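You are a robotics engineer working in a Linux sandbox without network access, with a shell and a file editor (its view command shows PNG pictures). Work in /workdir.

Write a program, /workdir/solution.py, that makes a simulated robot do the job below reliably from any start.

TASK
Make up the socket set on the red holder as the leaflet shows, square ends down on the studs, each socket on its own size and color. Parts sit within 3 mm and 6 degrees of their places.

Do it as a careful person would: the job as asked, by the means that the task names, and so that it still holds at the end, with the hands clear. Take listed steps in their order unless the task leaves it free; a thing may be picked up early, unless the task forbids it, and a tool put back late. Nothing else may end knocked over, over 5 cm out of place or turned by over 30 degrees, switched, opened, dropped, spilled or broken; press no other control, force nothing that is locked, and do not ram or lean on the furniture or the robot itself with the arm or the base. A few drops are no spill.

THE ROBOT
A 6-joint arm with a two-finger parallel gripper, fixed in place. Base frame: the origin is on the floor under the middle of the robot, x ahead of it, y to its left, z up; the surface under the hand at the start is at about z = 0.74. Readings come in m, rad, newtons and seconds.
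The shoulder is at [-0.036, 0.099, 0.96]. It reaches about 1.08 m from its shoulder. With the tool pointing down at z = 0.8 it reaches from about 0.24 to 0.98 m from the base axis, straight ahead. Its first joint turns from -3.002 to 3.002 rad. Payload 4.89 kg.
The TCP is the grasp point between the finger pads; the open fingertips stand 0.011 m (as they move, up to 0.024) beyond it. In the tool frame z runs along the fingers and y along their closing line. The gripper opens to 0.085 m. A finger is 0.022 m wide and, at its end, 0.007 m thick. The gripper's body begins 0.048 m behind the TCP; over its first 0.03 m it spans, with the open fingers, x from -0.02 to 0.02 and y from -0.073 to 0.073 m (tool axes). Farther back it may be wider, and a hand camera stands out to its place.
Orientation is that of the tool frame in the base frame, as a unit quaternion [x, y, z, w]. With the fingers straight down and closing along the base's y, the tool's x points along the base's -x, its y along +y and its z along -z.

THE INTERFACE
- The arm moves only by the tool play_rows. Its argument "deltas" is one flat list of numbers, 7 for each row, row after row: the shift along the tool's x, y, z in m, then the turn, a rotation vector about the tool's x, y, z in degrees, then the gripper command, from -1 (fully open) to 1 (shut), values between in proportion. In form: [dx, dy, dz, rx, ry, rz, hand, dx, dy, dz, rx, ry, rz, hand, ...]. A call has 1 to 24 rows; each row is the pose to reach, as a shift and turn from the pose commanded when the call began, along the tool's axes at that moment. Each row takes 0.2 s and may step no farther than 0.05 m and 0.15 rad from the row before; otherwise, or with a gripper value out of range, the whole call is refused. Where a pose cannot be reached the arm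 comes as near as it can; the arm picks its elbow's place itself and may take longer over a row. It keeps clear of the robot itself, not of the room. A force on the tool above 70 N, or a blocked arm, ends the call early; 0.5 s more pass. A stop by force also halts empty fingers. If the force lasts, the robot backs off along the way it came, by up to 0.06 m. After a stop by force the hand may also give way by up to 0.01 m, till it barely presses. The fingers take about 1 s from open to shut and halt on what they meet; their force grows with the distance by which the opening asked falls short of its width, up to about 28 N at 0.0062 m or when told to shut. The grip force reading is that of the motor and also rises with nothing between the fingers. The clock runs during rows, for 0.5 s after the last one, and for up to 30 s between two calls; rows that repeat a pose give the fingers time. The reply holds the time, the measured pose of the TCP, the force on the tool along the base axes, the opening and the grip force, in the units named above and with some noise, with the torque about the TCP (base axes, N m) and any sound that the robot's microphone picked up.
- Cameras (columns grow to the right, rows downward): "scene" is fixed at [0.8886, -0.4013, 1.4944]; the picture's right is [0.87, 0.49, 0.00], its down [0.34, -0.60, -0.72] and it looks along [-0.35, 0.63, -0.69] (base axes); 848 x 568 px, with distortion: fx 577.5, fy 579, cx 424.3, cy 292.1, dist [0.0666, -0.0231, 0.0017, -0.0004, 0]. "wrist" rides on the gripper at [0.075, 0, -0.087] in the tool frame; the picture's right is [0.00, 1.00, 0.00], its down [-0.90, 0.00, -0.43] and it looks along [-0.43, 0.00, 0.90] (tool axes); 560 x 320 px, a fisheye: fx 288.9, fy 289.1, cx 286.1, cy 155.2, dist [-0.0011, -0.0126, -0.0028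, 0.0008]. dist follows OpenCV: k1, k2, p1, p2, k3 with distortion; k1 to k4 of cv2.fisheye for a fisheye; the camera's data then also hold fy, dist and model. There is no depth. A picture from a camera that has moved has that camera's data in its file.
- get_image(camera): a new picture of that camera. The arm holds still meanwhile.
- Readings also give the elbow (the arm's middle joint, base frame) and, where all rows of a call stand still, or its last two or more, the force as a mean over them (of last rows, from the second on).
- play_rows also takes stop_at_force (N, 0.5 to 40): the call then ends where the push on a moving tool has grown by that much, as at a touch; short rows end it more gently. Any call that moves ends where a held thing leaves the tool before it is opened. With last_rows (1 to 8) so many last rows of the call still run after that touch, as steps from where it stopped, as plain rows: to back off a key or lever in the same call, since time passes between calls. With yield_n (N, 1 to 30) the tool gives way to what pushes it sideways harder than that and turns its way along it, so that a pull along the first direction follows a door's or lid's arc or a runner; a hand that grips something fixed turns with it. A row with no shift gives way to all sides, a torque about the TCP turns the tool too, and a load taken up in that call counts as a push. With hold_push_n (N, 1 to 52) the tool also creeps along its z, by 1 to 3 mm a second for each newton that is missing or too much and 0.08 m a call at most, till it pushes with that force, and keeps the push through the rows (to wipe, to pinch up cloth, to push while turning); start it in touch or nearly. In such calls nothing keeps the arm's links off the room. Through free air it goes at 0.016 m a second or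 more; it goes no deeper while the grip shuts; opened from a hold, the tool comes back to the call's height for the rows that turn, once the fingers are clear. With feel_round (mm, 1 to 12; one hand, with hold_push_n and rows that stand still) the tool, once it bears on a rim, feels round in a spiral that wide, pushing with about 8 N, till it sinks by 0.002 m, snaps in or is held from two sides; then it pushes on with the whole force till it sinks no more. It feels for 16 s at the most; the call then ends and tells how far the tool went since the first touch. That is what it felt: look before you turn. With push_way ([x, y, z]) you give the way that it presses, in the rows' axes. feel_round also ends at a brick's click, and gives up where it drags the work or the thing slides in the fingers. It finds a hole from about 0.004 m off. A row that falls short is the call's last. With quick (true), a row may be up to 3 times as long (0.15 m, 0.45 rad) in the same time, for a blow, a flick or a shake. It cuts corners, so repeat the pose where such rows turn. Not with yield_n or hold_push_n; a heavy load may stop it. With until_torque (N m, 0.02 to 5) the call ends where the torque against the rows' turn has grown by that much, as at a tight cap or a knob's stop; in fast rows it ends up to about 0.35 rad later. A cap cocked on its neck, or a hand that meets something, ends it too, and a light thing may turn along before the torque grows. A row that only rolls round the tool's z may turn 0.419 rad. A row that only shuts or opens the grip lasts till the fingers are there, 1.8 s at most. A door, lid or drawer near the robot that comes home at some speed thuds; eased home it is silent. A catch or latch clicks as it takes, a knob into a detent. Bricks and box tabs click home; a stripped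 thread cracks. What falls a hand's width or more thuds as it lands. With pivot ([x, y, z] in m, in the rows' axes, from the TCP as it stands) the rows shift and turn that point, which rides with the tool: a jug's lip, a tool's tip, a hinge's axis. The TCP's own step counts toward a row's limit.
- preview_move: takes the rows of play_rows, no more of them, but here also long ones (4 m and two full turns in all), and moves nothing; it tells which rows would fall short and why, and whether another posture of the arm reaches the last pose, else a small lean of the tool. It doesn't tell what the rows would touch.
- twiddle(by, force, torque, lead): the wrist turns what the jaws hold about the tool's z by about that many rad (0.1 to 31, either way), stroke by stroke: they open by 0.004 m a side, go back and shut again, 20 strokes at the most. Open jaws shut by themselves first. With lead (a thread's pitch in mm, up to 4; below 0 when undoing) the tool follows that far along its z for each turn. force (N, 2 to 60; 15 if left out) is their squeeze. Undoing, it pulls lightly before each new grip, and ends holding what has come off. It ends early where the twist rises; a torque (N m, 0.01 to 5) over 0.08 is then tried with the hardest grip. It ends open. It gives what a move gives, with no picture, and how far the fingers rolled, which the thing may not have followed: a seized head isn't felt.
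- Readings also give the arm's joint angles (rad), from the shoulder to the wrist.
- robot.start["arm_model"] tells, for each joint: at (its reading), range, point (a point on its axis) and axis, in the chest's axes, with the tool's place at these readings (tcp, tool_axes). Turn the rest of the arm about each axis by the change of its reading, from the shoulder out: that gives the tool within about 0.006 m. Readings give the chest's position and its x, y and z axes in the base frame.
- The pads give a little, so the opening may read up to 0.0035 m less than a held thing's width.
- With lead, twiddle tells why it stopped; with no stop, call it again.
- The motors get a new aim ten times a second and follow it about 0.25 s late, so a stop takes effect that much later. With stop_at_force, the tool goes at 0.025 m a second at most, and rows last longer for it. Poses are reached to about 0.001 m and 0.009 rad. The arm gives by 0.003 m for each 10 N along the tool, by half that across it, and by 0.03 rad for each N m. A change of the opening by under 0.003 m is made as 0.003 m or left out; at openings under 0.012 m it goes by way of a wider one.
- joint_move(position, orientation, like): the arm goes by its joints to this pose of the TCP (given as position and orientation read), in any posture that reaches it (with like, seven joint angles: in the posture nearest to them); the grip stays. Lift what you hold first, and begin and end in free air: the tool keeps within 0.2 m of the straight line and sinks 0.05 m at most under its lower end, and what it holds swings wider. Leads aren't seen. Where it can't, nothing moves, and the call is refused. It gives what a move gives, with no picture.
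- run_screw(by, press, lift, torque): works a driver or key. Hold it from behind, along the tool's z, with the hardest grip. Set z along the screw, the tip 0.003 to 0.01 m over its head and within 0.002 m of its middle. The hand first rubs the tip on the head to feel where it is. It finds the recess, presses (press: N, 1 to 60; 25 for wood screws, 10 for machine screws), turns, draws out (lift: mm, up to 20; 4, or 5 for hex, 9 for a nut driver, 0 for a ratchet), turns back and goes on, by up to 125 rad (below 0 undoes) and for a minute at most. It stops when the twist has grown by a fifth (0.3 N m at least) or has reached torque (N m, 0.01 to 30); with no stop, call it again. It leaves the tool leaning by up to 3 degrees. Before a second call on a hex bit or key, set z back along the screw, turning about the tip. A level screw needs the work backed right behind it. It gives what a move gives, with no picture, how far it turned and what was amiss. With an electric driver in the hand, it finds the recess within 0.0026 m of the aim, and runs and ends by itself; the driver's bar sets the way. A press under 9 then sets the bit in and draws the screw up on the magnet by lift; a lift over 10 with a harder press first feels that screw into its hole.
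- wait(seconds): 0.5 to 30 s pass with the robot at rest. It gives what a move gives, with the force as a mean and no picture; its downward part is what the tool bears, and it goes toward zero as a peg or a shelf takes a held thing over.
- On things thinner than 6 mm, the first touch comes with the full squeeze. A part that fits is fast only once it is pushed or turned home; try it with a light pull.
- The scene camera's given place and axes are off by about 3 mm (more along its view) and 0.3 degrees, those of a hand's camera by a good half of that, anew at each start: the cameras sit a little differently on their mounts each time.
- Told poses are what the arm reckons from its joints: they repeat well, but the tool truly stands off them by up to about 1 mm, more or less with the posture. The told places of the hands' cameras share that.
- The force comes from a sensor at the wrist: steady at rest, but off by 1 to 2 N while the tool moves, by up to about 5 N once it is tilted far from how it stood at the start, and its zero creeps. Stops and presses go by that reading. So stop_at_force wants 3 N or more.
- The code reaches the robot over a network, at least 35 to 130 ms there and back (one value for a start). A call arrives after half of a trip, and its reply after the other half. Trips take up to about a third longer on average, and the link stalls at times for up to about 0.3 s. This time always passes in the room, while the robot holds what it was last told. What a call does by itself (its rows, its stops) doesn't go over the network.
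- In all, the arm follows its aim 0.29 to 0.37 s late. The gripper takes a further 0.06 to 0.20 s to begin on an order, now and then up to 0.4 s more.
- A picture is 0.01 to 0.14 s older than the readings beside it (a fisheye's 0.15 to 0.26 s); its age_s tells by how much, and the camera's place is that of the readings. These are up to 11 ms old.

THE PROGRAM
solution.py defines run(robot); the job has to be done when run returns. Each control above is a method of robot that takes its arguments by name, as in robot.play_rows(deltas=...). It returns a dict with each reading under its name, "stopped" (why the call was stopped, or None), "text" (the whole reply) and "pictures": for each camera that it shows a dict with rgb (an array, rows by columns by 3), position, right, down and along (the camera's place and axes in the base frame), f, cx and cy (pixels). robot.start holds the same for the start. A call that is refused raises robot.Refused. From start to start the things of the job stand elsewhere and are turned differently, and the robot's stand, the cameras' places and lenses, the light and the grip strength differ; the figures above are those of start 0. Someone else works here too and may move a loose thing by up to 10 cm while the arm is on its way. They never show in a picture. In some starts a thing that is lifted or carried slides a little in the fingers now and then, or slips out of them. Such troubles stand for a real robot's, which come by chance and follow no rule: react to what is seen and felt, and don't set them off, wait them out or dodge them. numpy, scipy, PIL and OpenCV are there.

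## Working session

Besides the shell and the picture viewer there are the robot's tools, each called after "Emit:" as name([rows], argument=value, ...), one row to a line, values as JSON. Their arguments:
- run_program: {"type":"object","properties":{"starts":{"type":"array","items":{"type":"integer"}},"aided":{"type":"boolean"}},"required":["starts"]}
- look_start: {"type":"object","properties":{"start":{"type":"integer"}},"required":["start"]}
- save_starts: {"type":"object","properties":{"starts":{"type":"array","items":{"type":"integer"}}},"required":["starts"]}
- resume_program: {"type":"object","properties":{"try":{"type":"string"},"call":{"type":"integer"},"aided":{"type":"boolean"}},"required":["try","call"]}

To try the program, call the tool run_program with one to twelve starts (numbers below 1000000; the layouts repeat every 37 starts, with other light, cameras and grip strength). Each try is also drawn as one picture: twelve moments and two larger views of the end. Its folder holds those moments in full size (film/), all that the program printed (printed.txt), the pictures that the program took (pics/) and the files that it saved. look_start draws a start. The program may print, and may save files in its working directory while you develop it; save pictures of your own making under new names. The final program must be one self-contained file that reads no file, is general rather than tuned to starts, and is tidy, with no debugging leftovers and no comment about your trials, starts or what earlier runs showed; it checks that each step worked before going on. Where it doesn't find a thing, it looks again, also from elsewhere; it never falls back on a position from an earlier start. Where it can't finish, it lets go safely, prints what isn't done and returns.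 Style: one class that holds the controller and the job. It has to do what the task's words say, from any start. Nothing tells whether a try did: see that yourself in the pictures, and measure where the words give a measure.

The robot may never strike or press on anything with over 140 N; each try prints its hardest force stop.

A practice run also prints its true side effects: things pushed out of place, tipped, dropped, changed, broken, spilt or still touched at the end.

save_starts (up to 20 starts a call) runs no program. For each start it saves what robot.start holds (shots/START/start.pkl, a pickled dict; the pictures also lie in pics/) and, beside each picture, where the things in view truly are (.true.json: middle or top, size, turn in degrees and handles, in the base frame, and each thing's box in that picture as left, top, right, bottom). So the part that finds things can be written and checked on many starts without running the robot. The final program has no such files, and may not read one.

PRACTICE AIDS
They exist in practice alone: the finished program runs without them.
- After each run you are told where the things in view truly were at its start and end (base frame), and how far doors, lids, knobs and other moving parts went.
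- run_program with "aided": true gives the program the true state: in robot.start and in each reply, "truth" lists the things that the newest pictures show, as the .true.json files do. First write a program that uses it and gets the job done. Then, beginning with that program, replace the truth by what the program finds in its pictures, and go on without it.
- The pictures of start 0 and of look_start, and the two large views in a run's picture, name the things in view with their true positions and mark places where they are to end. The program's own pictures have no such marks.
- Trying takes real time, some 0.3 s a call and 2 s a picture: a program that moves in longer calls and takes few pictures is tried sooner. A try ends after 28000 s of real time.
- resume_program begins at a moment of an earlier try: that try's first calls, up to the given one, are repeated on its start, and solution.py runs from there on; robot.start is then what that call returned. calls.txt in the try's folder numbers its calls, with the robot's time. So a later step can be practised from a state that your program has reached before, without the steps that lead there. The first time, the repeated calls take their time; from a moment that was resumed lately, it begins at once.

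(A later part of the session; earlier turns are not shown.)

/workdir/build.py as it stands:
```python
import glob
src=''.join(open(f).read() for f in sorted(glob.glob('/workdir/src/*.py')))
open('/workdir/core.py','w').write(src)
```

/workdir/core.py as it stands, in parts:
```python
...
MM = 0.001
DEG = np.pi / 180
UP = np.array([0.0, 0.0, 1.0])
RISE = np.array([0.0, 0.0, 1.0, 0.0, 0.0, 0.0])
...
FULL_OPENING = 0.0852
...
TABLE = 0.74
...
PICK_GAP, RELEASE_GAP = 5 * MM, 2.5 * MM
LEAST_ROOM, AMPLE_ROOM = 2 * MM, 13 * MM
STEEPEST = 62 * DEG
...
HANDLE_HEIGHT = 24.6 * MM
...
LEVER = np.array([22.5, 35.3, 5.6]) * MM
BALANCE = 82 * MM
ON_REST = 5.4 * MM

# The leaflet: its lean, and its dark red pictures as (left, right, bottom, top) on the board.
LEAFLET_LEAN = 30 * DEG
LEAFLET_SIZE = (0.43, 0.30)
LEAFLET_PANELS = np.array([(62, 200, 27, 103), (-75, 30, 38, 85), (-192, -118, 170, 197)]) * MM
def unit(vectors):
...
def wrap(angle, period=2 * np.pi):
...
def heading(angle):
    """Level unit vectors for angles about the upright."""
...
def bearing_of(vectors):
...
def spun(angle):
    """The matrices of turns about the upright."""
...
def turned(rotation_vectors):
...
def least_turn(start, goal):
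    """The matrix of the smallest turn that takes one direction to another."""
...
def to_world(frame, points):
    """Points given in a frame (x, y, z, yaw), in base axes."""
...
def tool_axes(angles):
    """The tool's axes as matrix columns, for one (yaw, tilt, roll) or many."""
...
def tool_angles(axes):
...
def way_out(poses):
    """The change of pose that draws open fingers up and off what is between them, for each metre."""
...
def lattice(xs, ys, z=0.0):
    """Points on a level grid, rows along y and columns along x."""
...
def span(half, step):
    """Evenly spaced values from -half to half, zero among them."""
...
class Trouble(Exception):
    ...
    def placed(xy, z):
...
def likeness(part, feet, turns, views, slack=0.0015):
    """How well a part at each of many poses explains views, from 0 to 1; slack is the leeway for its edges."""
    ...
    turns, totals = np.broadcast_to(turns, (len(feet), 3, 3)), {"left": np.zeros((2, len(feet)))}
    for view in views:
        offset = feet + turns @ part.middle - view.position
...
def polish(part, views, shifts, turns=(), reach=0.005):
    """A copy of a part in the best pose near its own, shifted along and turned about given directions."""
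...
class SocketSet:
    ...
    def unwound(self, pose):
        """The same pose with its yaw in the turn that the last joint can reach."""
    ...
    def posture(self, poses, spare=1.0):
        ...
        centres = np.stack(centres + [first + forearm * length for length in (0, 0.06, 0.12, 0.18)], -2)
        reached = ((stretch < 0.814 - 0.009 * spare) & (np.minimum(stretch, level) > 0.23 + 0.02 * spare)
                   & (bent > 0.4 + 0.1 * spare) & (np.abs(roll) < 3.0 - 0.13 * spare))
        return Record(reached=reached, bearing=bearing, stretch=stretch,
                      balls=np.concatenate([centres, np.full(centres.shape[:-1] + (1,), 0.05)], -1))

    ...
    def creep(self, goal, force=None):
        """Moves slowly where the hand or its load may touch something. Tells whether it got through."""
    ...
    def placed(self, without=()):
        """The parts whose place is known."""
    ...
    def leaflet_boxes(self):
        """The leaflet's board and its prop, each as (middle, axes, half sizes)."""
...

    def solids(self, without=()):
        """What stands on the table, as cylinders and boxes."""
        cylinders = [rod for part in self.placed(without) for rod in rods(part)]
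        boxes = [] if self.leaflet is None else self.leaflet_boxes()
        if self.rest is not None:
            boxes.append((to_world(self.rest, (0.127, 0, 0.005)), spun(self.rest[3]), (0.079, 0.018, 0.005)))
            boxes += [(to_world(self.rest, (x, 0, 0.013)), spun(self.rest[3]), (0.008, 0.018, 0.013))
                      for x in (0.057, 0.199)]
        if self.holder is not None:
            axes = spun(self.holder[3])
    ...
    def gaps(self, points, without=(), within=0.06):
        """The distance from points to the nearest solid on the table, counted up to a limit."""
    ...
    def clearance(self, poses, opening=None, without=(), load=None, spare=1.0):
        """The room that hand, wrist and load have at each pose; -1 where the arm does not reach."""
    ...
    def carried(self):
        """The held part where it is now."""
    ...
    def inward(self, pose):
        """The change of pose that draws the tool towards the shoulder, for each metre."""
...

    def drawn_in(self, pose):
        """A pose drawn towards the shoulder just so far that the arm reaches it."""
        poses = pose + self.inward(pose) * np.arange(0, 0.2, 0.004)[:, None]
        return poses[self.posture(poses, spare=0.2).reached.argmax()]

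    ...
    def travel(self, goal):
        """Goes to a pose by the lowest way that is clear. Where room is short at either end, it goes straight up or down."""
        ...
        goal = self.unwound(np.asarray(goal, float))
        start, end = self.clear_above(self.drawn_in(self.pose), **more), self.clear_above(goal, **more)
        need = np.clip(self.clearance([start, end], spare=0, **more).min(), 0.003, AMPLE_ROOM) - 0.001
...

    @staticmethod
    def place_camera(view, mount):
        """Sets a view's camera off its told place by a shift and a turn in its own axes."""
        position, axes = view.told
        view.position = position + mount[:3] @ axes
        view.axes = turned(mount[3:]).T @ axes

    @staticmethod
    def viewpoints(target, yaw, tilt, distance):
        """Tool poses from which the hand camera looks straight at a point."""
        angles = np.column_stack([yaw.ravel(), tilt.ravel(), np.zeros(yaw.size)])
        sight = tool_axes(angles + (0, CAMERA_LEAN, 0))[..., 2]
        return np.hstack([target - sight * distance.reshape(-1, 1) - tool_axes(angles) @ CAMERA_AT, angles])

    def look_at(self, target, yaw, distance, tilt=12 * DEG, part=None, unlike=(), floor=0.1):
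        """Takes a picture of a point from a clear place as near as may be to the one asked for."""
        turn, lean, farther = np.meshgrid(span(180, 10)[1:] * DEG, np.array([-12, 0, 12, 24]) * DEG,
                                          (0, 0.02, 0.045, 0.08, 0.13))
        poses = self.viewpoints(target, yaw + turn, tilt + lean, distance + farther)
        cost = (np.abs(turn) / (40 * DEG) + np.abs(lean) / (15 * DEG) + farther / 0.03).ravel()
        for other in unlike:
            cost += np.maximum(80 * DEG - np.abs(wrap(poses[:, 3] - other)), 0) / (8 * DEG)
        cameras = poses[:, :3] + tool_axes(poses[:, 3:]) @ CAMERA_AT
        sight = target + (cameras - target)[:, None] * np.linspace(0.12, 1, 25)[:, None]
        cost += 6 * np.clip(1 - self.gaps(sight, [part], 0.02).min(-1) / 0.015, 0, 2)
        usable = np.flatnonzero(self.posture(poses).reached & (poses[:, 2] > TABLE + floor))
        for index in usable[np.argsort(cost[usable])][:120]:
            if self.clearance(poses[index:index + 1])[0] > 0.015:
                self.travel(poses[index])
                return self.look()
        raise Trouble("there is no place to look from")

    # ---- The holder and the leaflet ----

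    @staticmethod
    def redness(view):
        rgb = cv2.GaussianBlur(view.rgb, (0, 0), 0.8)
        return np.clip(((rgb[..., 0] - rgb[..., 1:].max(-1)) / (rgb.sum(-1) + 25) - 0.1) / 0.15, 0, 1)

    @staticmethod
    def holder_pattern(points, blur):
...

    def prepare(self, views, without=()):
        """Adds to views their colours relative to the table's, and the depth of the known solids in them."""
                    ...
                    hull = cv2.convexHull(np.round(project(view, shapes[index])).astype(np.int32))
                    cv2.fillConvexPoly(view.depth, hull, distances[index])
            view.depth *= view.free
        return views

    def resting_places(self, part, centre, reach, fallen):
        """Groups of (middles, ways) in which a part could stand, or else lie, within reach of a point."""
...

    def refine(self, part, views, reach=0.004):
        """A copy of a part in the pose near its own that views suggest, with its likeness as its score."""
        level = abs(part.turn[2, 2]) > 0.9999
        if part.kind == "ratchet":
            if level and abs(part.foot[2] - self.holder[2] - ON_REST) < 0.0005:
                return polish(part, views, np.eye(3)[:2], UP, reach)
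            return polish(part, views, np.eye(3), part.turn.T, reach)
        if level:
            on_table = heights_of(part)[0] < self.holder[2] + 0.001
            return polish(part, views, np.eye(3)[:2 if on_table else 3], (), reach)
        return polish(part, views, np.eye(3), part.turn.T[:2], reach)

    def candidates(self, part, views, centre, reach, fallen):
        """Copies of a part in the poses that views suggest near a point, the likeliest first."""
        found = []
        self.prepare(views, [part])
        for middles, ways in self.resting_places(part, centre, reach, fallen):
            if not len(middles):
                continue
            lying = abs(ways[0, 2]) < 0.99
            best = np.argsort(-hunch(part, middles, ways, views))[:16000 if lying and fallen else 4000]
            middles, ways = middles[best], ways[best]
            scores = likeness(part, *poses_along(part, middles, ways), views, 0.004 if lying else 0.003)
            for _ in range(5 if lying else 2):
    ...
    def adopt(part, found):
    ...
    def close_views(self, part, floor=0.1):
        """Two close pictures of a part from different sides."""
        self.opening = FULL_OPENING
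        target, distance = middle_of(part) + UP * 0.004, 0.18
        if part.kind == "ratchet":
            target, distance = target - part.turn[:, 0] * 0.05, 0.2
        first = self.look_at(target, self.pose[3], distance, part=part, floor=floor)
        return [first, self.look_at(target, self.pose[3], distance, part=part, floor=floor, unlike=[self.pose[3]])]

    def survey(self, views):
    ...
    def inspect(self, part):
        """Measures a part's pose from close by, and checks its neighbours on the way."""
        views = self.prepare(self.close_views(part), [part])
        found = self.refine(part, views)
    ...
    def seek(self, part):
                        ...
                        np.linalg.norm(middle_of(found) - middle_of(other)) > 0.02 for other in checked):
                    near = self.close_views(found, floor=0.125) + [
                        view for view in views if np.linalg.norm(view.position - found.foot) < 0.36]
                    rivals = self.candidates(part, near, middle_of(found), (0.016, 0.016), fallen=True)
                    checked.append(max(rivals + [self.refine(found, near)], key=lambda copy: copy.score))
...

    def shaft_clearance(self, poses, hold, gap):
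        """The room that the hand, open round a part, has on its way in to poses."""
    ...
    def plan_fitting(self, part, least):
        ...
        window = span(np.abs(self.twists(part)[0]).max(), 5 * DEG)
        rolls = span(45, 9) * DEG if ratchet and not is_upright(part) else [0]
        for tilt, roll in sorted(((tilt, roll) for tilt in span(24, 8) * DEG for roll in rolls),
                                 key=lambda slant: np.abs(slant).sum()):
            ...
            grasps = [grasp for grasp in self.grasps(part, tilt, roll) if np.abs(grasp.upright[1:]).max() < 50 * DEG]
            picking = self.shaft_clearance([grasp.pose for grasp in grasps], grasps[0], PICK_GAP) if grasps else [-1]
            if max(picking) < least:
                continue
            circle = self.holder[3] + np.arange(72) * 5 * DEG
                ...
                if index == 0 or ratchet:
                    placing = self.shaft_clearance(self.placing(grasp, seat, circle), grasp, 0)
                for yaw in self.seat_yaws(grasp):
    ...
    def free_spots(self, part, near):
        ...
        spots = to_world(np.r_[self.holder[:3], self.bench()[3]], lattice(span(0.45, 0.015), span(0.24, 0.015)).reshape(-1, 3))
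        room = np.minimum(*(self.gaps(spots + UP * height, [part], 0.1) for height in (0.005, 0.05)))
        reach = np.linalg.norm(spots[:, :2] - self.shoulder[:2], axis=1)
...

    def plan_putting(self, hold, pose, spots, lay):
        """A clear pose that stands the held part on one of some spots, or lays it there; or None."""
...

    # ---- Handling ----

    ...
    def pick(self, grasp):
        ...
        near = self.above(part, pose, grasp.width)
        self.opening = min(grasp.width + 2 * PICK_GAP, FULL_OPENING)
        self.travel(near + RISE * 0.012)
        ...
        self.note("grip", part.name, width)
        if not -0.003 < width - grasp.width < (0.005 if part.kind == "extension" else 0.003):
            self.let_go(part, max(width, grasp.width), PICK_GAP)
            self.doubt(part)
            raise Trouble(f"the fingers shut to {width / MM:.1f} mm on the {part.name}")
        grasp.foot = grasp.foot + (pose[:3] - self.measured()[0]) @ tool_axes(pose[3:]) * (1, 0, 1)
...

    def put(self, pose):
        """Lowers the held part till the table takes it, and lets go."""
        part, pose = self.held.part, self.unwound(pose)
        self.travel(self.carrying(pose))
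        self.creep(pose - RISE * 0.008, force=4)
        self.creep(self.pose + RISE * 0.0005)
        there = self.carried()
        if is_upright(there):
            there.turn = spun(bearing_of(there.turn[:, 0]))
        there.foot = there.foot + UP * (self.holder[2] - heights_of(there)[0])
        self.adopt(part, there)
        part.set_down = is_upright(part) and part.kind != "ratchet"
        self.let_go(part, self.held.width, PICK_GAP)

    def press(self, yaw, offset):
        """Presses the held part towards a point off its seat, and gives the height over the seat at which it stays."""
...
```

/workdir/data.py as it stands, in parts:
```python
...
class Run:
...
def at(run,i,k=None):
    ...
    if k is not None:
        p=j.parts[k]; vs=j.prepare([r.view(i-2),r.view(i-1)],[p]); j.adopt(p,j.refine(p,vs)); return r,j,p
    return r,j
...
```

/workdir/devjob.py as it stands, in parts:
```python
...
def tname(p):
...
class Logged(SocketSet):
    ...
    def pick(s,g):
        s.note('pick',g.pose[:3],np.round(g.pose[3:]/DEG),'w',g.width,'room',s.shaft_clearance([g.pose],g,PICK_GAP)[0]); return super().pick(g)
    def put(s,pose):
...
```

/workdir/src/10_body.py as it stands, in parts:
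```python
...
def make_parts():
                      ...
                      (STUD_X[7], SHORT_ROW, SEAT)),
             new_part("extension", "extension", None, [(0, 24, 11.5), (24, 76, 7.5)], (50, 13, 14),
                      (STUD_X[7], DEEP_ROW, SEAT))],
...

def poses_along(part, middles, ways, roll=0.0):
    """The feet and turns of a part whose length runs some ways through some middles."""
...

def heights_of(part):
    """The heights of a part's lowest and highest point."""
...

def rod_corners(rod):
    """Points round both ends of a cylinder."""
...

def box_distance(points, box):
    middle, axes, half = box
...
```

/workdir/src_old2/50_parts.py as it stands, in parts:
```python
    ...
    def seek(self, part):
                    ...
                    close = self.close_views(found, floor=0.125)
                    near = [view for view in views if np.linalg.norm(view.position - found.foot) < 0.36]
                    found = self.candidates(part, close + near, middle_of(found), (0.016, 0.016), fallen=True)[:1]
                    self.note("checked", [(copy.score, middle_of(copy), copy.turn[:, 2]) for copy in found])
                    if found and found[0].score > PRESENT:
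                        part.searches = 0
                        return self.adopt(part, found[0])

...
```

```bash
cd /workdir; cp -r src src_old3; cat > e1.py <<'E'
from ed import *
# reach
sub('20',"""        reached = ((stretch < 0.814 - 0.009 * spare) & (np.minimum(stretch, level) > 0.23 + 0.02 * spare)
                   & (bent > 0.4 + 0.1 * spare) & (np.abs(roll) < 3.0 - 0.13 * spare))
        return Record(reached=reached, bearing=bearing, stretch=stretch,
""","""        elbow = ((out + forearm * 0.392) * heading(bearing)).sum(-1)
        reached = ((stretch < 0.814 - 0.009 * spare) & (np.minimum(stretch, level) > 0.23 + 0.02 * spare)
                   & (elbow > 0.03 * spare - 0.1) & (bent > 0.4 + 0.1 * spare) & (np.abs(roll) < 3.0 - 0.13 * spare))
        return Record(reached=reached, bearing=bearing,
""")
sub('20','''    def drawn_in(self, pose):
        """A pose drawn towards the shoulder just so far that the arm reaches it."""
        poses = pose + self.inward(pose) * np.arange(0, 0.2, 0.004)[:, None]
''','''    def within_reach(self, pose):
        """A pose shifted towards the shoulder or away from it just so far that the arm reaches it."""
        poses = pose + np.outer(sorted(span(0.2, 0.004), key=abs), self.inward(pose))
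''')
sub('20','self.drawn_in(','self.within_reach(',0); sub('80','self.drawn_in(','self.within_reach(',0)
sub('20','''    def solids(self, without=()):
        """What stands on the table, as cylinders and boxes."""
        cylinders = [rod for part in self.placed(without) for rod in rods(part)]
        boxes = [] if self.leaflet is None else self.leaflet_boxes()
        if self.rest is not None:
            boxes.append((to_world(self.rest, (0.127, 0, 0.005)), spun(self.rest[3]), (0.079, 0.018, 0.005)))
            boxes += [(to_world(self.rest, (x, 0, 0.013)), spun(self.rest[3]), (0.008, 0.018, 0.013))
                      for x in (0.057, 0.199)]
''','''    def rest_boxes(self):
        """The base and the posts of the ratchet's rest."""
        return [(to_world(self.rest, (x, 0, half[2])), spun(self.rest[3]), half)
                for x, *half in (() if self.rest is None else REST)]

    def solids(self, without=()):
        """What stands on the table, as cylinders and boxes."""
        cylinders = [rod for part in self.placed(without) for rod in rods(part)]
        boxes = self.rest_boxes() + ([] if self.leaflet is None else self.leaflet_boxes())
'''.replace("for x, *half in (() if self.rest is None else REST)]","for x, *half in REST] if self.rest is not None else []"))
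sub('00','''ON_REST = 5.4 * MM
''','''ON_REST = 5.4 * MM

# The ratchet's rest as blocks: their place along the handle and their half sizes.
REST = np.array([(130, 82, 18, 5), (57, 8, 18, 12), (204, 8, 18, 11)]) * MM
''')
# parts
sub('10',"[(0, 24, 11.5), (24, 76, 7.5)]","[(0, 22, 11.5), (22, 30, 9), (30, 76, 7.2)]")
sub('10','''def poses_along(''','''def is_lying(part):
    return part.kind == "ratchet" or abs(part.turn[2, 2]) < 0.97


def spine_of(part):
    """The way a part's length runs."""
    return part.turn[:, 0 if part.kind == "ratchet" else 2]


def poses_along(''')
between('10','def heights_of(part):','def rod_corners','''def corners_of(part):
    return np.vstack([rod_corners(rod) for rod in rods(part)])


def heights_of(part):
    """The heights of a part's lowest and highest point."""
    heights = corners_of(part)[:, 2]
    return heights.min(), heights.max()


def settled(part, floor):
    """A copy of a lying part whose two halves both rest on a level floor."""
    middle = middle_of(part)
    for _ in range(4):
        corners = corners_of(part)
        along = (corners - middle) @ spine_of(part)
        back, front = (np.where(half, corners[:, 2], np.inf).argmin() for half in (along < 0, along >= 0))
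        pitch = np.arctan2(corners[front, 2] - corners[back, 2], max(along[front] - along[back], 0.02))
        turn = turned(unit(np.cross(UP, spine_of(part))) * pitch) @ part.turn
        part = imagined(part, middle - turn @ part.middle, turn)
    return imagined(part, part.foot + UP * (floor - heights_of(part)[0]), part.turn)


''')
sub('10','''def box_distance(''','''def box_corners(box):
    middle, axes, half = box
    return middle + (np.indices((2, 2, 2)).reshape(3, -1).T * 2 - 1) * half @ axes.T


def box_distance(''')
# prepare / refine
between('45','    def prepare(','        for view in views:','''    def prepare(self, views, part=None):
        """Adds to views their colours relative to the table's, and the depth of the solids that may hide a part.

        For a part without a band, what lies before other things counts as hidden, too: it could be taken for them.
        """
        shapes = [rod_corners(rod) for other in self.placed([part]) for rod in rods(other)]
        shapes += [box_corners(box) for box in self.rest_boxes() if part and part.kind != "ratchet"]
        strip = lattice((0, 0.1), np.linspace(0, 1, 6)).reshape(-1, 3)
        shapes += [self.leaflet[:3] + (strip + (left, 0, 0)) * (*LEAFLET_SIZE, 0) @ leaflet_axes(self.leaflet).T
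                   for left in np.linspace(-0.5, 0.4, 10)]
''')
sub('45','''                    cv2.fillConvexPoly(view.depth, hull, distances[index])
            view.depth *= view.free
''','''                    cv2.fillConvexPoly(view.depth, hull, distances[index])
            if part and part.size is None:
                view.depth = cv2.erode(np.float32(view.depth == 9) * 9, np.ones((5, 5)))
            view.depth *= view.free
''')
sub('45','self.prepare(views, [part])','self.prepare(views, part)',0); sub('50','self.prepare(views, [part])','self.prepare(views, part)',0)
sub('50','self.prepare(self.close_views(part), [part])','self.prepare(self.close_views(part), part)')
between('45','    def refine(','    def candidates(','''    def refine(self, part, views, reach=0.004):
        """A copy of a part in the pose near its own that views suggest, with its likeness as its score.

        One that lies is taken to rest on the table or the holder's plate where that fits nearly as well as any pose.
        """
        ratchet, level = part.kind == "ratchet", abs(part.turn[2, 2]) > 0.9999
        if ratchet and level and abs(part.foot[2] - self.holder[2] - ON_REST) < 0.0005:
            return polish(part, views, np.eye(3)[:2], UP, reach)
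        if level and not ratchet:
            on_table = heights_of(part)[0] < self.holder[2] + 0.001
            return polish(part, views, np.eye(3)[:2 if on_table else 3], (), reach)
        free = polish(part, views, np.eye(3), part.turn.T[:2 + ratchet], reach)
        over_plate = (np.abs((middle_of(free) - self.holder[:3]) @ spun(self.holder[3])) < PLATE)[:2].all()
        floor = self.holder[2] + PLATE[2] * over_plate
        if abs(spine_of(free)[2]) > 0.45 or heights_of(free)[0] > floor + 0.008:
            return free
        rested = polish(settled(free, floor), views, np.eye(3)[:2], [UP, spine_of(free)][:1 + ratchet], reach)
        clear = self.gaps(np.vstack([middle + (rod_corners((middle, axis, half * share, radius)) - middle)
                                     for middle, axis, half, radius in rods(rested) for share in (0.2, 0.6, 1)]),
                          [self.original(part)], 0.01).min() > -0.003
        return rested if clear and rested.score > free.score - 0.07 else free

''')
E
grep -n "placed(" src/*.py | head -30
```

```text
src/15_cues.py:133:    def placed(xy, z):
src/15_cues.py:146:                cues[name] += edge_cue(view, placed(arc, face), placed(np.zeros((1, 2)), face), slack, False) * weight
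src/15_cues.py:149:        placed(np.array([(-0.01, 0), (0, 0.01), (0, -0.01), (0.008, 0)]), near)]), plain_metal, 1 / 20)
src/15_cues.py:152:    cues["lever"] = edge_cue(view, placed(circle, face), placed(np.array([(LEVER[0], 0)]), face), slack,
src/20_motion.py:118:    def placed(self, without=()):
src/20_motion.py:130:        cylinders = [rod for part in self.placed(without) for rod in rods(part)]
src/45_score.py:6:        shapes = [rod_corners(rod) for part in self.placed(without) for rod in rods(part)]
src/50_parts.py:47:        self.table = cv2.convexHull(np.float32(points + [middle_of(part) for part in self.placed()])[:, :2].copy())
src/50_parts.py:51:        for part in self.placed(without):
src/50_parts.py:73:        known = len(self.placed())
src/50_parts.py:75:        if len(self.placed()) < known:
src/80_job.py:15:            for other in sorted(self.placed([part]), key=lambda other: np.linalg.norm(middle_of(other) - middle_of(part))):
src/80_job.py:57:            waiting = [part for part in self.placed() if not part.seated and part.misses < 10
```

```bash
cd /workdir; python - <<'E'
s=open('e1.py').read()
a=s.index("        clear = self.gaps(np.vstack([middle"); b=s.index("        return rested if clear")
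s=s[:a]+"        clear = self.gaps(skin_of(rested), part, 0.01).min() > -0.003\n"+s[b:]
s=s.replace('''def corners_of(part):
    return np.vstack([rod_corners(rod) for rod in rods(part)])
''','''def skin_of(part):
    """Points all over a part's surface."""
    return np.vstack([rod_corners((middle, axis, reach, radius)) for middle, axis, half, radius in rods(part)
                      for reach in np.arange(half, 0, -0.008)])
''').replace("corners_of(part)[:, 2]","skin_of(part)[:, 2]").replace("corners = corners_of(part)","corners = skin_of(part)")
s=s.replace("self.placed([part]) for rod","self.placed(part) for rod")
s+='''
sub('20',"""    def placed(self, without=()):
        \\"\\"\\"The parts whose place is known.\\"\\"\\"
        return [part for part in self.parts if part.foot is not None and not any(part is other for other in without)]""",
"""    def placed(self, without=None):
        \\"\\"\\"The parts whose place is known, perhaps without one of them.\\"\\"\\"
        return [part for part in self.parts if part.foot is not None and not (without and without.name == part.name)]""")
for f in ('20','50'): sub(f,'without=()','without=None',0)
sub('30','self.gaps(sight, [part], 0.02)','self.gaps(sight, part, 0.02)')
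sub('45','), [part], radius)','), part, radius)')
sub('50','self.review(views, [part])','self.review(views, part)')
sub('80','self.placed([part])','self.placed(part)')
'''
open('e1.py','w').write(s)
E
python e1.py; cat > e2.py <<'E'
from ed import *
between('70','    @staticmethod\n    def grasps(','    @staticmethod\n    def placing(','''    @staticmethod
    def grip_places(part):
        """Where a part can be gripped, each as (point, width, whether by its ends); the usual place first."""
        axis = part.turn[:, 2]
        if part.kind == "ratchet":
            return [(part.foot + part.turn @ (BALANCE + off, 0, HANDLE_HEIGHT), part.width, False)
                    for off in (0, -0.015, 0.015)]
        usual = part.grip_height if axis[2] > 0.97 else min(part.grip_height, 0.6 * part.height)
        places = [(part.foot + axis * usual, part.width, False)]
        for low, high, radius in part.profile[np.diff(part.profile[:, :2])[:, 0] > 0.02]:
            places += [(part.foot + axis * height, 2 * radius, False)
                       for height in np.linspace(low + 0.007, high - 0.007, 2 + int((high - low) / 0.025))]
        if abs(axis[2]) < 0.6:
            places += [(middle_of(part) + unit(np.cross(axis, UP)) * off, part.height, True) for off in (0, -0.007, 0.007)]
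        return places

    @staticmethod
    def grip_rolls(part):
        """The rolls about a part's length at which to grip it. The ratchet's handle twists unless held by its flats."""
        if part.kind != "ratchet":
            return span(30, 15) * DEG if is_lying(part) else [0]
        roll = np.arctan2(*part.turn[2, 1:])
        flats = wrap(roll - 30 * DEG, 60 * DEG) + span(60, 60) * DEG
        return [roll] * int(abs(roll) < 2 * DEG) + [flat for flat in flats if abs(flat) < 45 * DEG]

    def grasps(self, part, tilt, roll=0.0, place=None, skew=None):
        """The grips on a part at one tilt and one roll about its length, each with the way it then sits in the hand.

        With a skew the grip is a tight and shallow one, for where room is short; it turns the part by that angle.
        """
        point, width, by_ends = place or self.grip_places(part)[0]
        gap, depth = (PICK_GAP, 0.012) if skew is None else (RELEASE_GAP + 0.0135 * abs(skew), 0.008)
        foot, turn = point + spun(skew or 0) @ (part.foot - point), spun(skew or 0) @ part.turn
        spine = spine_of(imagined(part, foot, turn))
        if is_lying(part):
            yaws = bearing_of(spine) + (np.array([0, 1]) + by_ends / 2) * np.pi
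        else:
            yaws = bearing_of(turn[:, 0]) + np.arange(0, 360, 5) * DEG
        grasps, tip = [], fingertip(width)
        lowest = max(heights_of(part)[0], TABLE, point[2] - (min(part.radius, depth) if is_lying(part) else 1)) + 0.0032
        for yaw in yaws:
            axes = tool_axes((yaw, tilt, 0))
            closing = spine * np.sign(axes[:, 1] @ spine) if by_ends else unit(axes[:, 1] - spine * (axes[:, 1] @ spine))
            axes = turned(spine * roll) @ least_turn(axes[:, 1], closing) @ axes
            if part.kind == "ratchet":
                width = ACROSS_FLATS if abs(axes[:, 1] @ turn[:, 1]) < 0.97 else part.width
            pose = np.r_[point - axes[:, 2] * (tip - part.grip_depth), tool_angles(axes)]
            corner = pose[2] + tip * axes[2, 2] - 0.011 * abs(axes[2, 0])
            pose += way_out(pose) * max(lowest - corner, 0)
            grasps.append(Record(part=part, pose=pose, width=width, gap=gap, foot=(foot - pose[:3]) @ axes,
                                 turn=axes.T @ turn, upright=tool_angles(turn.T @ axes)))
        return grasps

''')
sub('00','BALANCE = 82 * MM\n','BALANCE, ACROSS_FLATS = 82 * MM, 14.1 * MM\n')
between('70','    def shaft_clearance(','    @staticmethod\n    def twists','''    def shaft_clearance(self, poses, hold, gap, least=-1):
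        """The room that the hand, open round a part, has on its way in to poses; roughly, where it is under the least."""
        poses, opening = np.reshape(poses, (-1, 6)), min(hold.width + 2 * gap, FULL_OPENING)
        rooms = self.clearance(poses, opening, hold.part)
        roomy = poses[rooms >= least, None]
        way = way_out(roomy) * np.array([0, 0.012, 0.03, 0.03, 0.03])[:, None] + np.outer((0, 0, 0, 0.025, 0.06), RISE)
        rooms[rooms >= least] = self.clearance(roomy + way, opening, hold.part).min(-1)
        return rooms

    def grip_rooms(self, grasps, least):
        """The room on the way in to each of some grips of one kind."""
        return self.shaft_clearance([grasp.pose for grasp in grasps], grasps[0], grasps[0].gap, least) if grasps else []

''')
sub('70','''        rolls = span(45, 9) * DEG if ratchet and not is_upright(part) else [0]
''','''        rolls = self.grip_rolls(part)
''')
sub('70','''            picking = self.shaft_clearance([grasp.pose for grasp in grasps], grasps[0], PICK_GAP) if grasps else [-1]
            if max(picking) < least:
''','''            picking = self.grip_rooms(grasps, least)
            if max(picking, default=-1) < least:
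''')
sub('70',"self.shaft_clearance(self.placing(grasp, seat, circle), grasp, 0)","self.shaft_clearance(self.placing(grasp, seat, circle), grasp, 0, least - 0.001)")
sub('70',"UP * height, [part], 0.1)","UP * height, part, 0.1)")
between('70','    def plan_putting(','    # ---- Handling','''    def can_stand(self, part):
        """Whether the hand can get at a lying part at the slant from which it is stood up."""
        return any(min(self.grip_rooms([self.grasps(part, way * tilt * DEG)[index] for tilt in (36, 48)], 0)) > LEAST_ROOM
                   for index, way in ((0, -1), (1, 1)))

    def plan_resting(self, hold):
        """A pose that lays the held ratchet on its rest by a flat of its handle, as upright as may be; or None."""
        middle = to_world(self.rest, (hold.part.middle[0], 0, ON_REST + HANDLE_HEIGHT))
        for roll in np.array([0, 60, -60, 120, -120]) * DEG:
            foot, turn = poses_along(hold.part, middle, heading(self.rest[3]), roll)
            axes = turn @ hold.turn.T
            pose = np.r_[foot - axes @ hold.foot, tool_angles(axes)]
            if axes[2, 2] < -0.65 and self.shaft_clearance(pose, hold, RELEASE_GAP)[0] > 0:
                return pose
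        return None

    def plan_putting(self, hold, pose, spots, lay):
        """A clear pose that stands the held part on one of some spots, or lays it there; or None."""
        part, slant, yaws = hold.part, hold.upright[1:], pose[3] + span(180, 10)[1:] * DEG
        if part.kind == "ratchet" and self.rest is not None:
            return self.plan_resting(hold)
        if lay:
            axes = tool_axes(pose[3:])
            spine = axes @ spine_of(imagined(part, hold.foot, hold.turn))
            level = unit(spine * (1, 1, 0)) if abs(spine[2]) < 0.97 else heading(pose[3]) * np.sign(pose[4] * spine[2])
            slant = tool_angles(least_turn(spine, level) @ axes)[1:]
        for spot in spots if abs(slant[0]) < STEEPEST and abs(slant[1]) < 45 * DEG else ():
            poses = (self.placing(hold, spot + UP * part.radius, yaws, slant, part.middle) if lay
                     else self.placing(hold, spot, yaws))
            rooms = self.shaft_clearance(poses, hold, hold.gap, LEAST_ROOM)
            turns = np.array([abs(self.unwound(place)[3] - self.unwound(pose)[3]) for place in poses])
            for index in np.argsort(0.001 * turns - np.minimum(rooms, 0.006)):
                axes = tool_axes(poses[index, 3:])
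                copy = imagined(part, poses[index, :3] + axes @ hold.foot, axes @ hold.turn)
                if (rooms[index] >= LEAST_ROOM and self.gaps(skin_of(copy), part).min() > 0.015
                        and (not lay or self.on_table(skin_of(copy)[::5]).all() and self.can_stand(copy))):
                    return poses[index]
        return None

    def plan_moving(self, part, least, away_from=None):
        """A grip on a part and a pose that stands it on a free spot, or failing that lays it there; or None."""
        spots = [spot for spot in self.free_spots(part, middle_of(part))
                 if away_from is None or np.linalg.norm(spot - away_from) > 0.12]
        ratchet, lying, places = part.kind == "ratchet", is_lying(part), self.grip_places(part)
        lay = lying or part.turn[2, 2] < 0
        manners = [(False, places[0], None)] * (not ratchet) + [(True, places[0], None)] * lay + [
            (lay, place, skew * DEG) for skew in ((0, 12, -12, 24, -24) if lying and not ratchet else (0,)) for place in places]
        for lay, place, skew in manners:
            options = []
            for roll in [0] if place[2] else self.grip_rolls(part):
                grasps = [grasp for tilt in span(60, 6 if lying else 12) * DEG if lying or not lay or abs(tilt) > np.pi / 2 - STEEPEST
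                          for grasp in self.grasps(part, tilt, roll, place, skew)
                          if lay or np.abs(grasp.upright[1:]).max() < STEEPEST]
                for grasp, room in zip(grasps, self.grip_rooms(grasps, least)):
                    slant = max(abs(grasp.pose[4]), 0 if lay else abs(grasp.upright[1])) + abs(roll)
                    if room >= least:
                        options.append((min(room, 0.006) - 0.008 * slant - 0.05 * ratchet * grasp.turn[2, 2]
                                        - 0.0004 * abs(self.unwound(grasp.pose)[3] - self.pose[3]), grasp))
            for _, grasp in sorted(options, key=lambda option: -option[0])[:6]:
                pose = self.plan_putting(grasp, grasp.pose, spots, lay)
                if pose is not None:
                    return grasp, pose
        return None

''')
sub('70',"self.opening = min(grasp.width + 2 * PICK_GAP, FULL_OPENING)","self.opening = min(grasp.width + 2 * grasp.gap, FULL_OPENING)")
between('70','        if not -0.003 < width - grasp.width','            raise Trouble(f"the fingers shut','''        if abs(width - grasp.width) > (0.0012 if part.kind == "ratchet" else 0.003):
            self.let_go(part, max(width, grasp.width), grasp.gap)
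            self.doubt(part)
''')
between('70','    def put(self, pose):','    def press(','''    def put(self, pose):
        """Lowers the held part till the table or the rest takes it, and lets go."""
        hold, part, pose = self.held, self.held.part, self.unwound(pose)
        self.travel(self.carrying(pose))
        self.creep(pose - RISE * 0.008, force=4)
        self.creep(self.pose + RISE * 0.0005)
        there = self.carried()
        if is_upright(there):
            there.turn = spun(bearing_of(there.turn[:, 0]))
            there.foot[2] = self.holder[2] + ON_REST * (part.kind == "ratchet")
        self.adopt(part, there)
        part.set_down = is_upright(part) and part.kind != "ratchet"
        self.let_go(part, hold.width, RELEASE_GAP if part.kind == "ratchet" else hold.gap)

''')
sub('50','''        target, distance = middle_of(part) + UP * 0.004, 0.18
        if part.kind == "ratchet":
            target, distance = target - part.turn[:, 0] * 0.05, 0.2
        first = self.look_at(target, self.pose[3], distance, part=part, floor=floor)
        return [first, self.look_at(target, self.pose[3], distance, part=part, floor=floor, unlike=[self.pose[3]])]
''','''        shots = ((-0.05, 0.2), (-0.05, 0.2), (0.04, 0.24)) if part.kind == "ratchet" else ((0, 0.18), (0, 0.18))
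        return [self.look_at(middle_of(part) + UP * 0.004 + spine_of(part) * along, self.pose[3], distance, part=part,
                             floor=floor, unlike=[self.pose[3]] * (index > 0))
                for index, (along, distance) in enumerate(shots)]
''')
sub('50','Two close pictures of a part','Close pictures of a part')
sub('50','''                    near = self.close_views(found, floor=0.125) + [
                        view for view in views if np.linalg.norm(view.position - found.foot) < 0.36]
''','''                    near = [view for view in views if np.linalg.norm(view.position - found.foot) < 0.36]
                    try:
                        near += self.close_views(found, floor=0.125)
                    except Trouble:
                        continue
''')
sub('/workdir/data.py','j.prepare([r.view(i-2),r.view(i-1)],[p])','j.prepare([r.view(i-2),r.view(i-1)],p)')
sub('/workdir/devjob.py',"s.shaft_clearance([g.pose],g,PICK_GAP)[0]","s.shaft_clearance([g.pose],g,g.gap)[0],'gap',g.gap")
E
python e2.py; python build.py; cat > t_room.py <<'E'
from data import *
import time
CASES=(('016_start9',64,1),('016_start10',211,11),('016_start8',267,8),('016_start7',298,11),('016_start8',398,13),('016_start10',254,13),('016_start10',258,13),('016_start8',283,9),('016_start10',103,5),('016_start10',12,0))
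for run,i,k in CASES:
    r,j,p=at(run,i+2,k)
    loc=(middle_of(p)-j.holder[:3])@spun(j.holder[3])/MM
    print(run,p.name,loc,'axis',p.turn[:,2]@spun(j.holder[3]),round(p.score,2))
    t=time.time()
    for least in (0.002,0,-0.003):
        plan=j.plan_fitting(p,least) or j.plan_moving(p,least)
        if plan: break
    if plan: g=plan[0]; print('   ',least,'pose',np.round(g.pose[3:]/DEG),'w',round(g.width,4),'gap',round(g.gap,4),'room',j.grip_rooms([g],-1)/MM,'to',plan[1] if np.ndim(plan[1])==0 else np.round(plan[1][3:]/DEG),round(time.time()-t,1))
    else: print('    none',round(time.time()-t,1))
E
python t_room.py
```

```text
016_start9 orange deep socket [133.899  -5.178  22.285] axis [-0.069 -0.998  0.   ] 0.59Traceback (most recent call last):
  File "/workdir/t_room.py", line 10, in <module>
    plan=j.plan_fitting(p,least) or j.plan_moving(p,least)
                                    ~~~~~~~~~~~~~^^^^^^^^^
  File "/workdir/core.py", line 1523, in plan_moving
    manners = [(False, places[0], None)] * (not ratchet) + [(True, places[0], None)] * lay + [
                                                           ~~~~~~~~~~~~~~~~~~~~~~~~~~^~~~~
TypeError: can't multiply sequence by non-int of type 'numpy.bool'
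```

```bash
cd /workdir; python - <<'E'
from ed import *
sub('70',"lay = lying or part.turn[2, 2] < 0\n","lay = bool(lying or part.turn[2, 2] < 0)\n")
E
python build.py; python t_room.py
```

```text
016_start9 orange deep socket [133.899  -5.178  22.285] axis [-0.069 -0.998  0.   ] 0.59
    0.002 pose [-140.    0.    0.] w 0.0236 gap 0.0025 room [7.308] to [-290.   -0.   -0.] 1.9
016_start10 yellow short socket [-82.702  40.622  22.803] axis [-0.92   0.392 -0.   ] 0.86
    0.002 pose [43. 12. -0.] w 0.038 gap 0.0082 room [5.68] to [43. 12.  0.] 6.2
016_start8 purple short socket [ 72.897 -36.714  27.099] axis [ 0.5   -0.866 -0.   ] 0.75
    0.002 pose [-107.  -48.   15.] w 0.0332 gap 0.0025 room [2.008] to [-127.  -48.   15.] 2.1
016_start7 yellow short socket [-125.239   31.532   19.806] axis [-0.431  0.825  0.366] 0.85
    0.002 pose [-125.  -18.    0.] w 0.0252 gap 0.0053 room [2.968] to [-115.    3.    0.] 4.8
016_start8 red short socket [-140.695   22.453   21.35 ] axis [ 0.377  0.926 -0.   ] 0.78
    0.002 pose [33.  0.  0.] w 0.0224 gap 0.0053 room [3.715] to [-17.   0.   0.] 2.9
016_start10 red short socket [-205.716   53.401   11.194] axis [ 0.199 -0.98   0.   ] 0.87
    0.002 pose [ 54.  -6. -15.] w 0.0224 gap 0.0025 room [2.933] to [ 14.  -6. -15.] 1.6
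016_start10 red short socket [-256.058 -164.966   11.094] axis [ 0.153 -0.988 -0.   ] 0.8
    0.002 pose [51. -0. -0.] w 0.0224 gap 0.005 room [5.903] to [11. -0. -0.] 1.0
016_start8 blue short socket [305.193  57.289  14.646] axis [0.168 0.986 0.   ] 0.7
    0.002 pose [34. -0. -0.] w 0.0296 gap 0.005 room [8.972] to [74. -0. -0.] 1.0
016_start10 purple deep socket [ -67.701 -152.514   35.081] axis [-0.029 -0.821  0.571] 0.8
    0.002 pose [40. 30.  0.] w 0.0332 gap 0.005 room [12.107] to [ 40. -25.  -0.] 0.4
016_start10 red deep socket [414.576 102.225  39.   ] axis [0. 0. 1.] 0.9
    0.002 pose [-130.  -16.    0.] w 0.0224 gap 0.005 room [40.] to 4.754798024073603 0.6
```

```bash
cd /workdir; cat > t_lying.py <<'E'
from data import *
import re,sys
def events(run):
    for l in open(f'runs/{run}/log.txt'):
        m=re.match(r'\[\d+ p(\d+) \d+s\] -- (.*)',l)
        if m: yield int(m[1]),m[2]
if __name__=='__main__':
  for run in ('016_start7','016_start8','016_start9','016_start10'):
    r=Run(run); last=None
    for i,name in events(run):
        if i+1>=len(r.meta): continue
        j=r.state(i); p=[q for q in j.parts if q.name==name][0]
        if p.foot is None or not is_lying(p) or p.kind not in sys.argv[1].split(','): continue
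        if last is not None and np.linalg.norm(last-middle_of(p))<0.01: continue
        last=middle_of(p)
        vs=j.prepare([r.view(i),r.view(i+1)],p); f=j.refine(p,vs); likeness(f,f.foot,f.turn,vs)
        t=[t for t in r.meta[i+1]['truth'] or [] if t['name']==tname(p)]
        print(run[9:],i,name[:12],round(f.score,2),'z',round(middle_of(f)[2]/MM-740),'az',f.turn[2,2].round(2),t and (np.round((t[0]['centre']-middle_of(f))/MM).tolist(),t[0]['tilt']),' '.join(f'{k[:6]}{x[0]:.1f}' for k,x in likeness.terms.items()))
E
python t_lying.py deep,adapter
```

```text
7 55 red deep soc 0.65 z 22 az 0.0 ([0.0, 0.0, -1.0], 90) left0.4 right0.5 ends0.6 body0.5 band1.0 band e0.9 bore0.5
7 57 red deep soc 0.71 z 11 az -0.0 ([0.0, -0.0, -0.0], 90) left0.4 right0.5 ends0.8 body0.5 band0.9 band e0.9 bore0.9
7 103 orange deep  0.7 z 12 az 0.0 ([-0.0, -1.0, 0.0], 90) left0.4 right0.6 ends0.5 body0.8 band1.0 band e0.9 bore0.5
7 105 orange deep  0.71 z 12 az 0.0 ([0.0, -1.0, 0.0], 90) left0.6 right0.6 ends0.6 body0.7 band1.0 band e0.9 bore0.5
7 118 yellow deep  0.71 z 12 az -0.0 ([1.0, -2.0, 1.0], 90) left0.6 right0.6 ends0.5 body0.8 band1.0 band e0.9 bore0.5
7 133 green deep s 0.69 z 13 az -0.0 ([0.0, -1.0, 1.0], 90) left0.7 right0.4 ends0.7 body0.6 band1.0 band e0.9 bore0.5
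7 146 blue deep so 0.74 z 15 az -0.0 ([1.0, -1.0, 0.0], 90) left0.6 right0.6 ends0.7 body0.7 band1.0 band e0.9 bore0.5
7 148 blue deep so 0.8 z 15 az -0.0 ([-0.0, -2.0, 0.0], 90) left0.6 right0.6 ends0.8 body0.7 band1.0 band e0.9 bore0.9
7 385 adapter 0.59 z 11 az -0.01 ([-1.0, -0.0, 1.0], 90) left0.7 right0.5 ends0.6 body0.5
8 61 red deep soc 0.7 z 11 az 0.0 ([-1.0, -2.0, -0.0], 90) left0.6 right0.6 ends0.5 body0.8 band1.0 band e0.8 bore0.5
8 140 blue deep so 0.72 z 15 az 0.0 ([-1.0, -2.0, 0.0], 90) left0.6 right0.6 ends0.6 body0.8 band1.0 band e0.9 bore0.5
8 192 purple deep  0.59 z 16 az 0.0 ([-2.0, -1.0, 1.0], 90) left0.3 right0.4 ends0.4 body0.7 band1.0 band e0.8 bore0.5
8 194 purple deep  0.68 z 16 az -0.0 ([-1.0, -1.0, -0.0], 90) left0.7 right0.3 ends0.6 body0.7 band1.0 band e0.9 bore0.5
8 240 white deep s 0.67 z 18 az 0.0 ([-0.0, -2.0, 1.0], 90) left0.6 right0.4 ends0.4 body0.9 band1.0 band e0.9 bore0.5
9 64 orange deep  0.59 z 22 az 0.0 ([-1.0, 0.0, -0.0], 90) left0.4 right0.4 ends0.5 body0.6 band0.9 band e0.8 bore0.5
9 185 yellow deep  0.72 z 6 az 0.23 ([0.0, -0.0, 7.0], 90) left0.5 right0.5 ends0.4 body0.8 band1.0 band e0.9 bore0.9
9 236 blue deep so 0.69 z 36 az 0.34 ([-0.0, -0.0, -0.0], 71) left0.3 right0.4 ends0.6 body0.6 band1.0 band e0.9 bore0.9
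9 238 blue deep so 0.69 z 15 az 0.0 ([-2.0, -0.0, 0.0], 90) left0.6 right0.4 ends0.6 body0.8 band1.0 band e0.9 bore0.5
9 284 purple deep  0.69 z 16 az -0.0 ([-1.0, -0.0, 1.0], 90) left0.4 right0.7 ends0.6 body0.7 band1.0 band e0.9 bore0.5
9 336 white deep s 0.65 z 18 az 0.0 ([-2.0, 1.0, 1.0], 90) left0.3 right0.6 ends0.6 body0.7 band1.0 band e0.8 bore0.5
10 53 red deep soc 0.79 z 11 az 0.0 ([1.0, -0.0, -0.0], 90) left0.5 right0.7 ends0.7 body0.8 band1.0 band e0.9 bore0.9
10 55 red deep soc 0.74 z 11 az -0.0 ([0.0, -1.0, 0.0], 90) left0.7 right0.7 ends0.7 body0.6 band1.0 band e0.9 bore0.5
10 103 purple deep  0.8 z 35 az 0.57 ([-1.0, 0.0, -0.0], 58) left0.5 right0.6 ends0.8 body0.8 band1.0 band e0.9 bore0.9
10 149 white deep s 0.77 z 18 az 0.0 ([-0.0, -1.0, 1.0], 90) left0.6 right0.5 ends0.7 body0.7 band1.0 band e0.9 bore0.9
```

```bash
cd /workdir; cat > t_c2.py <<'E'
from t_crop import *
ims=[]
for a in sys.argv[1:]:
    run,k,i=a.split(':'); k,i=int(k),int(i); r=Run(run); j=r.state(i); p=j.parts[k]; vs=j.prepare([r.view(i),r.view(i+1)],p); f=j.refine(p,vs)
    for v in vs: ims.append(crop(j,v,f,f.foot,f.turn,half=75,sc=1.7))
save(ims,4)
E
python t_c2.py 016_start9:2:185 016_start7:14:385 016_start8:5:192 016_start9:1:64 016_start7:11:298 016_start9:13:425
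```

```text
(no output)
```

View /workdir/v/a.png

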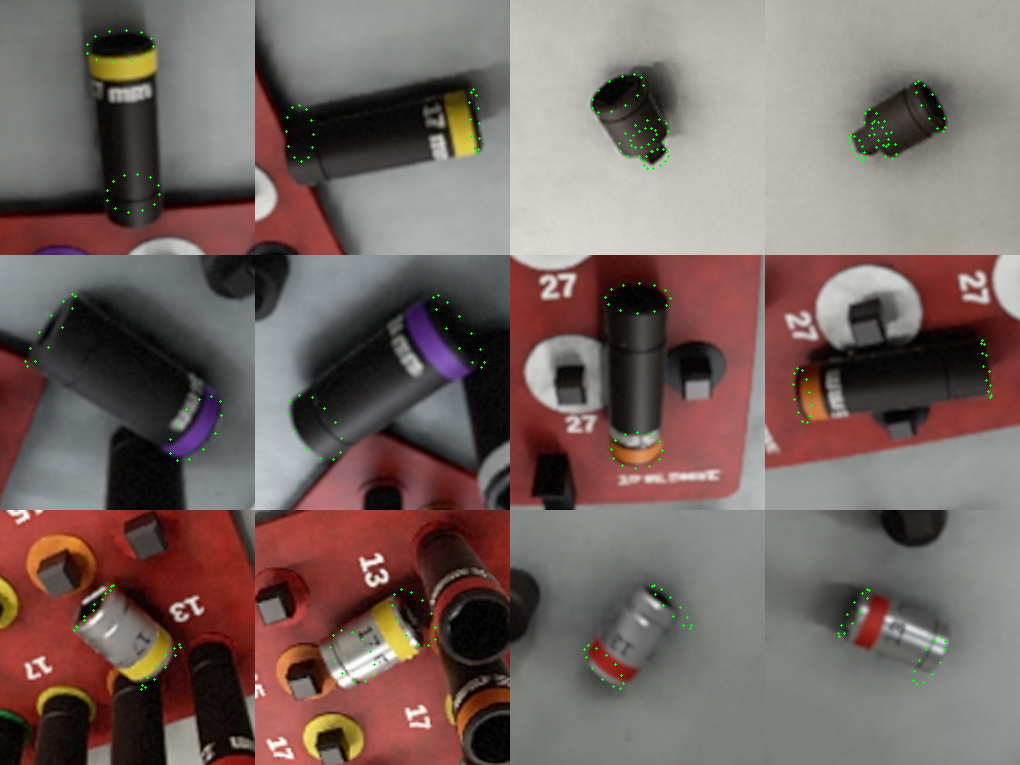

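```bash
cd /workdir; cat > t_bench.py <<'E'
"scores and errors of all close inspections, by kind"
from t_lying import *
from multiprocessing import Pool
def one(run):
    r=Run(run); last=None; out=[]
    for i,name in events(run):
        if i+1>=len(r.meta): continue
        j=r.state(i); p=[q for q in j.parts if q.name==name][0]
        if p.foot is None or p.kind=='ratchet': continue
        if last is not None and np.linalg.norm(last-middle_of(p))<0.01: continue
        last=middle_of(p)
        t=[t for t in r.meta[i+1]['truth'] or [] if t['name']==tname(p)]
        if t and np.linalg.norm(t[0]['centre']-middle_of(p))>0.012: continue
        if not t and (p.kind!='extension' or is_lying(p)): continue
        vs=j.prepare([r.view(i),r.view(i+1)],p); f=j.refine(p,vs)
        if np.linalg.norm(middle_of(f)-middle_of(p))>0.003: f=j.refine(f,vs)
        e=np.linalg.norm(t[0]['centre']-middle_of(f))/MM if t else 0
        ang=abs(np.degrees(np.arccos(np.clip(f.turn[2,2],-1,1)))-t[0]['tilt']) if t else 0
        out.append((p.kind,bool(is_lying(p)),f.score,e,ang,run,i))
    return out
if __name__=='__main__':
    res=sum(Pool(2).map(one,sys.argv[1:] or ['016_start7','016_start8','016_start9','016_start10','015_start3','015_start4','015_start5','015_start6']),[])
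    for kind in ('deep','short','adapter','extension'):
        for ly in (False,True):
            a=np.array([x[2:5] for x in res if x[:2]==(kind,ly)])
            if len(a): print(kind,ly,len(a),'score',np.percentile(a[:,0],(0,10,50)).round(2),'err',np.percentile(a[:,1],(50,90,100)).round(1),'ang',np.percentile(a[:,2],(50,90,100)).round(0))
    print([(x[5][9:],x[6],round(float(x[2]),2),round(float(x[3]),1),round(float(x[4]))) for x in res if x[3]>3.2 or x[4]>6 or x[2]<0.62])
E
time python t_bench.py
```

```text
deep False 84 score [0.65 0.84 0.87] err [1.2 2.3 3.4] ang [0. 0. 0.]
deep True 23 score [0.59 0.65 0.7 ] err [1.4 2.3 7.6] ang [ 0.  1. 13.]
short False 81 score [0.75 0.77 0.82] err [1.1 2.1 3. ] ang [0. 0. 0.]
short True 32 score [0.7  0.72 0.8 ] err [1.7 3.  5.9] ang [ 0.  3. 23.]
adapter False 10 score [0.72 0.73 0.78] err [1.4 2.5 3.1] ang [0. 0. 2.]
adapter True 1 score [0.59 0.59 0.59] err [1.2 1.2 1.2] ang [1. 1. 1.]
extension False 9 score [0.65 0.65 0.68] err [0. 0. 0.] ang [0. 0. 0.]
[('7', 202, 0.65, 3.3, 0), ('7', 243, 0.67, 3.4, 0), ('7', 298, 0.85, 5.9, 23), ('7', 327, 0.72, 3.4, 0), ('7', 385, 0.59, 1.2, 1), ('8', 192, 0.59, 2.3, 0), ('8', 338, 0.82, 3.2, 0), ('9', 64, 0.59, 1.4, 0), ('9', 185, 0.72, 7.6, 13)]
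real	0m28.276s
user	0m51.673s
sys	0m0.619s
```

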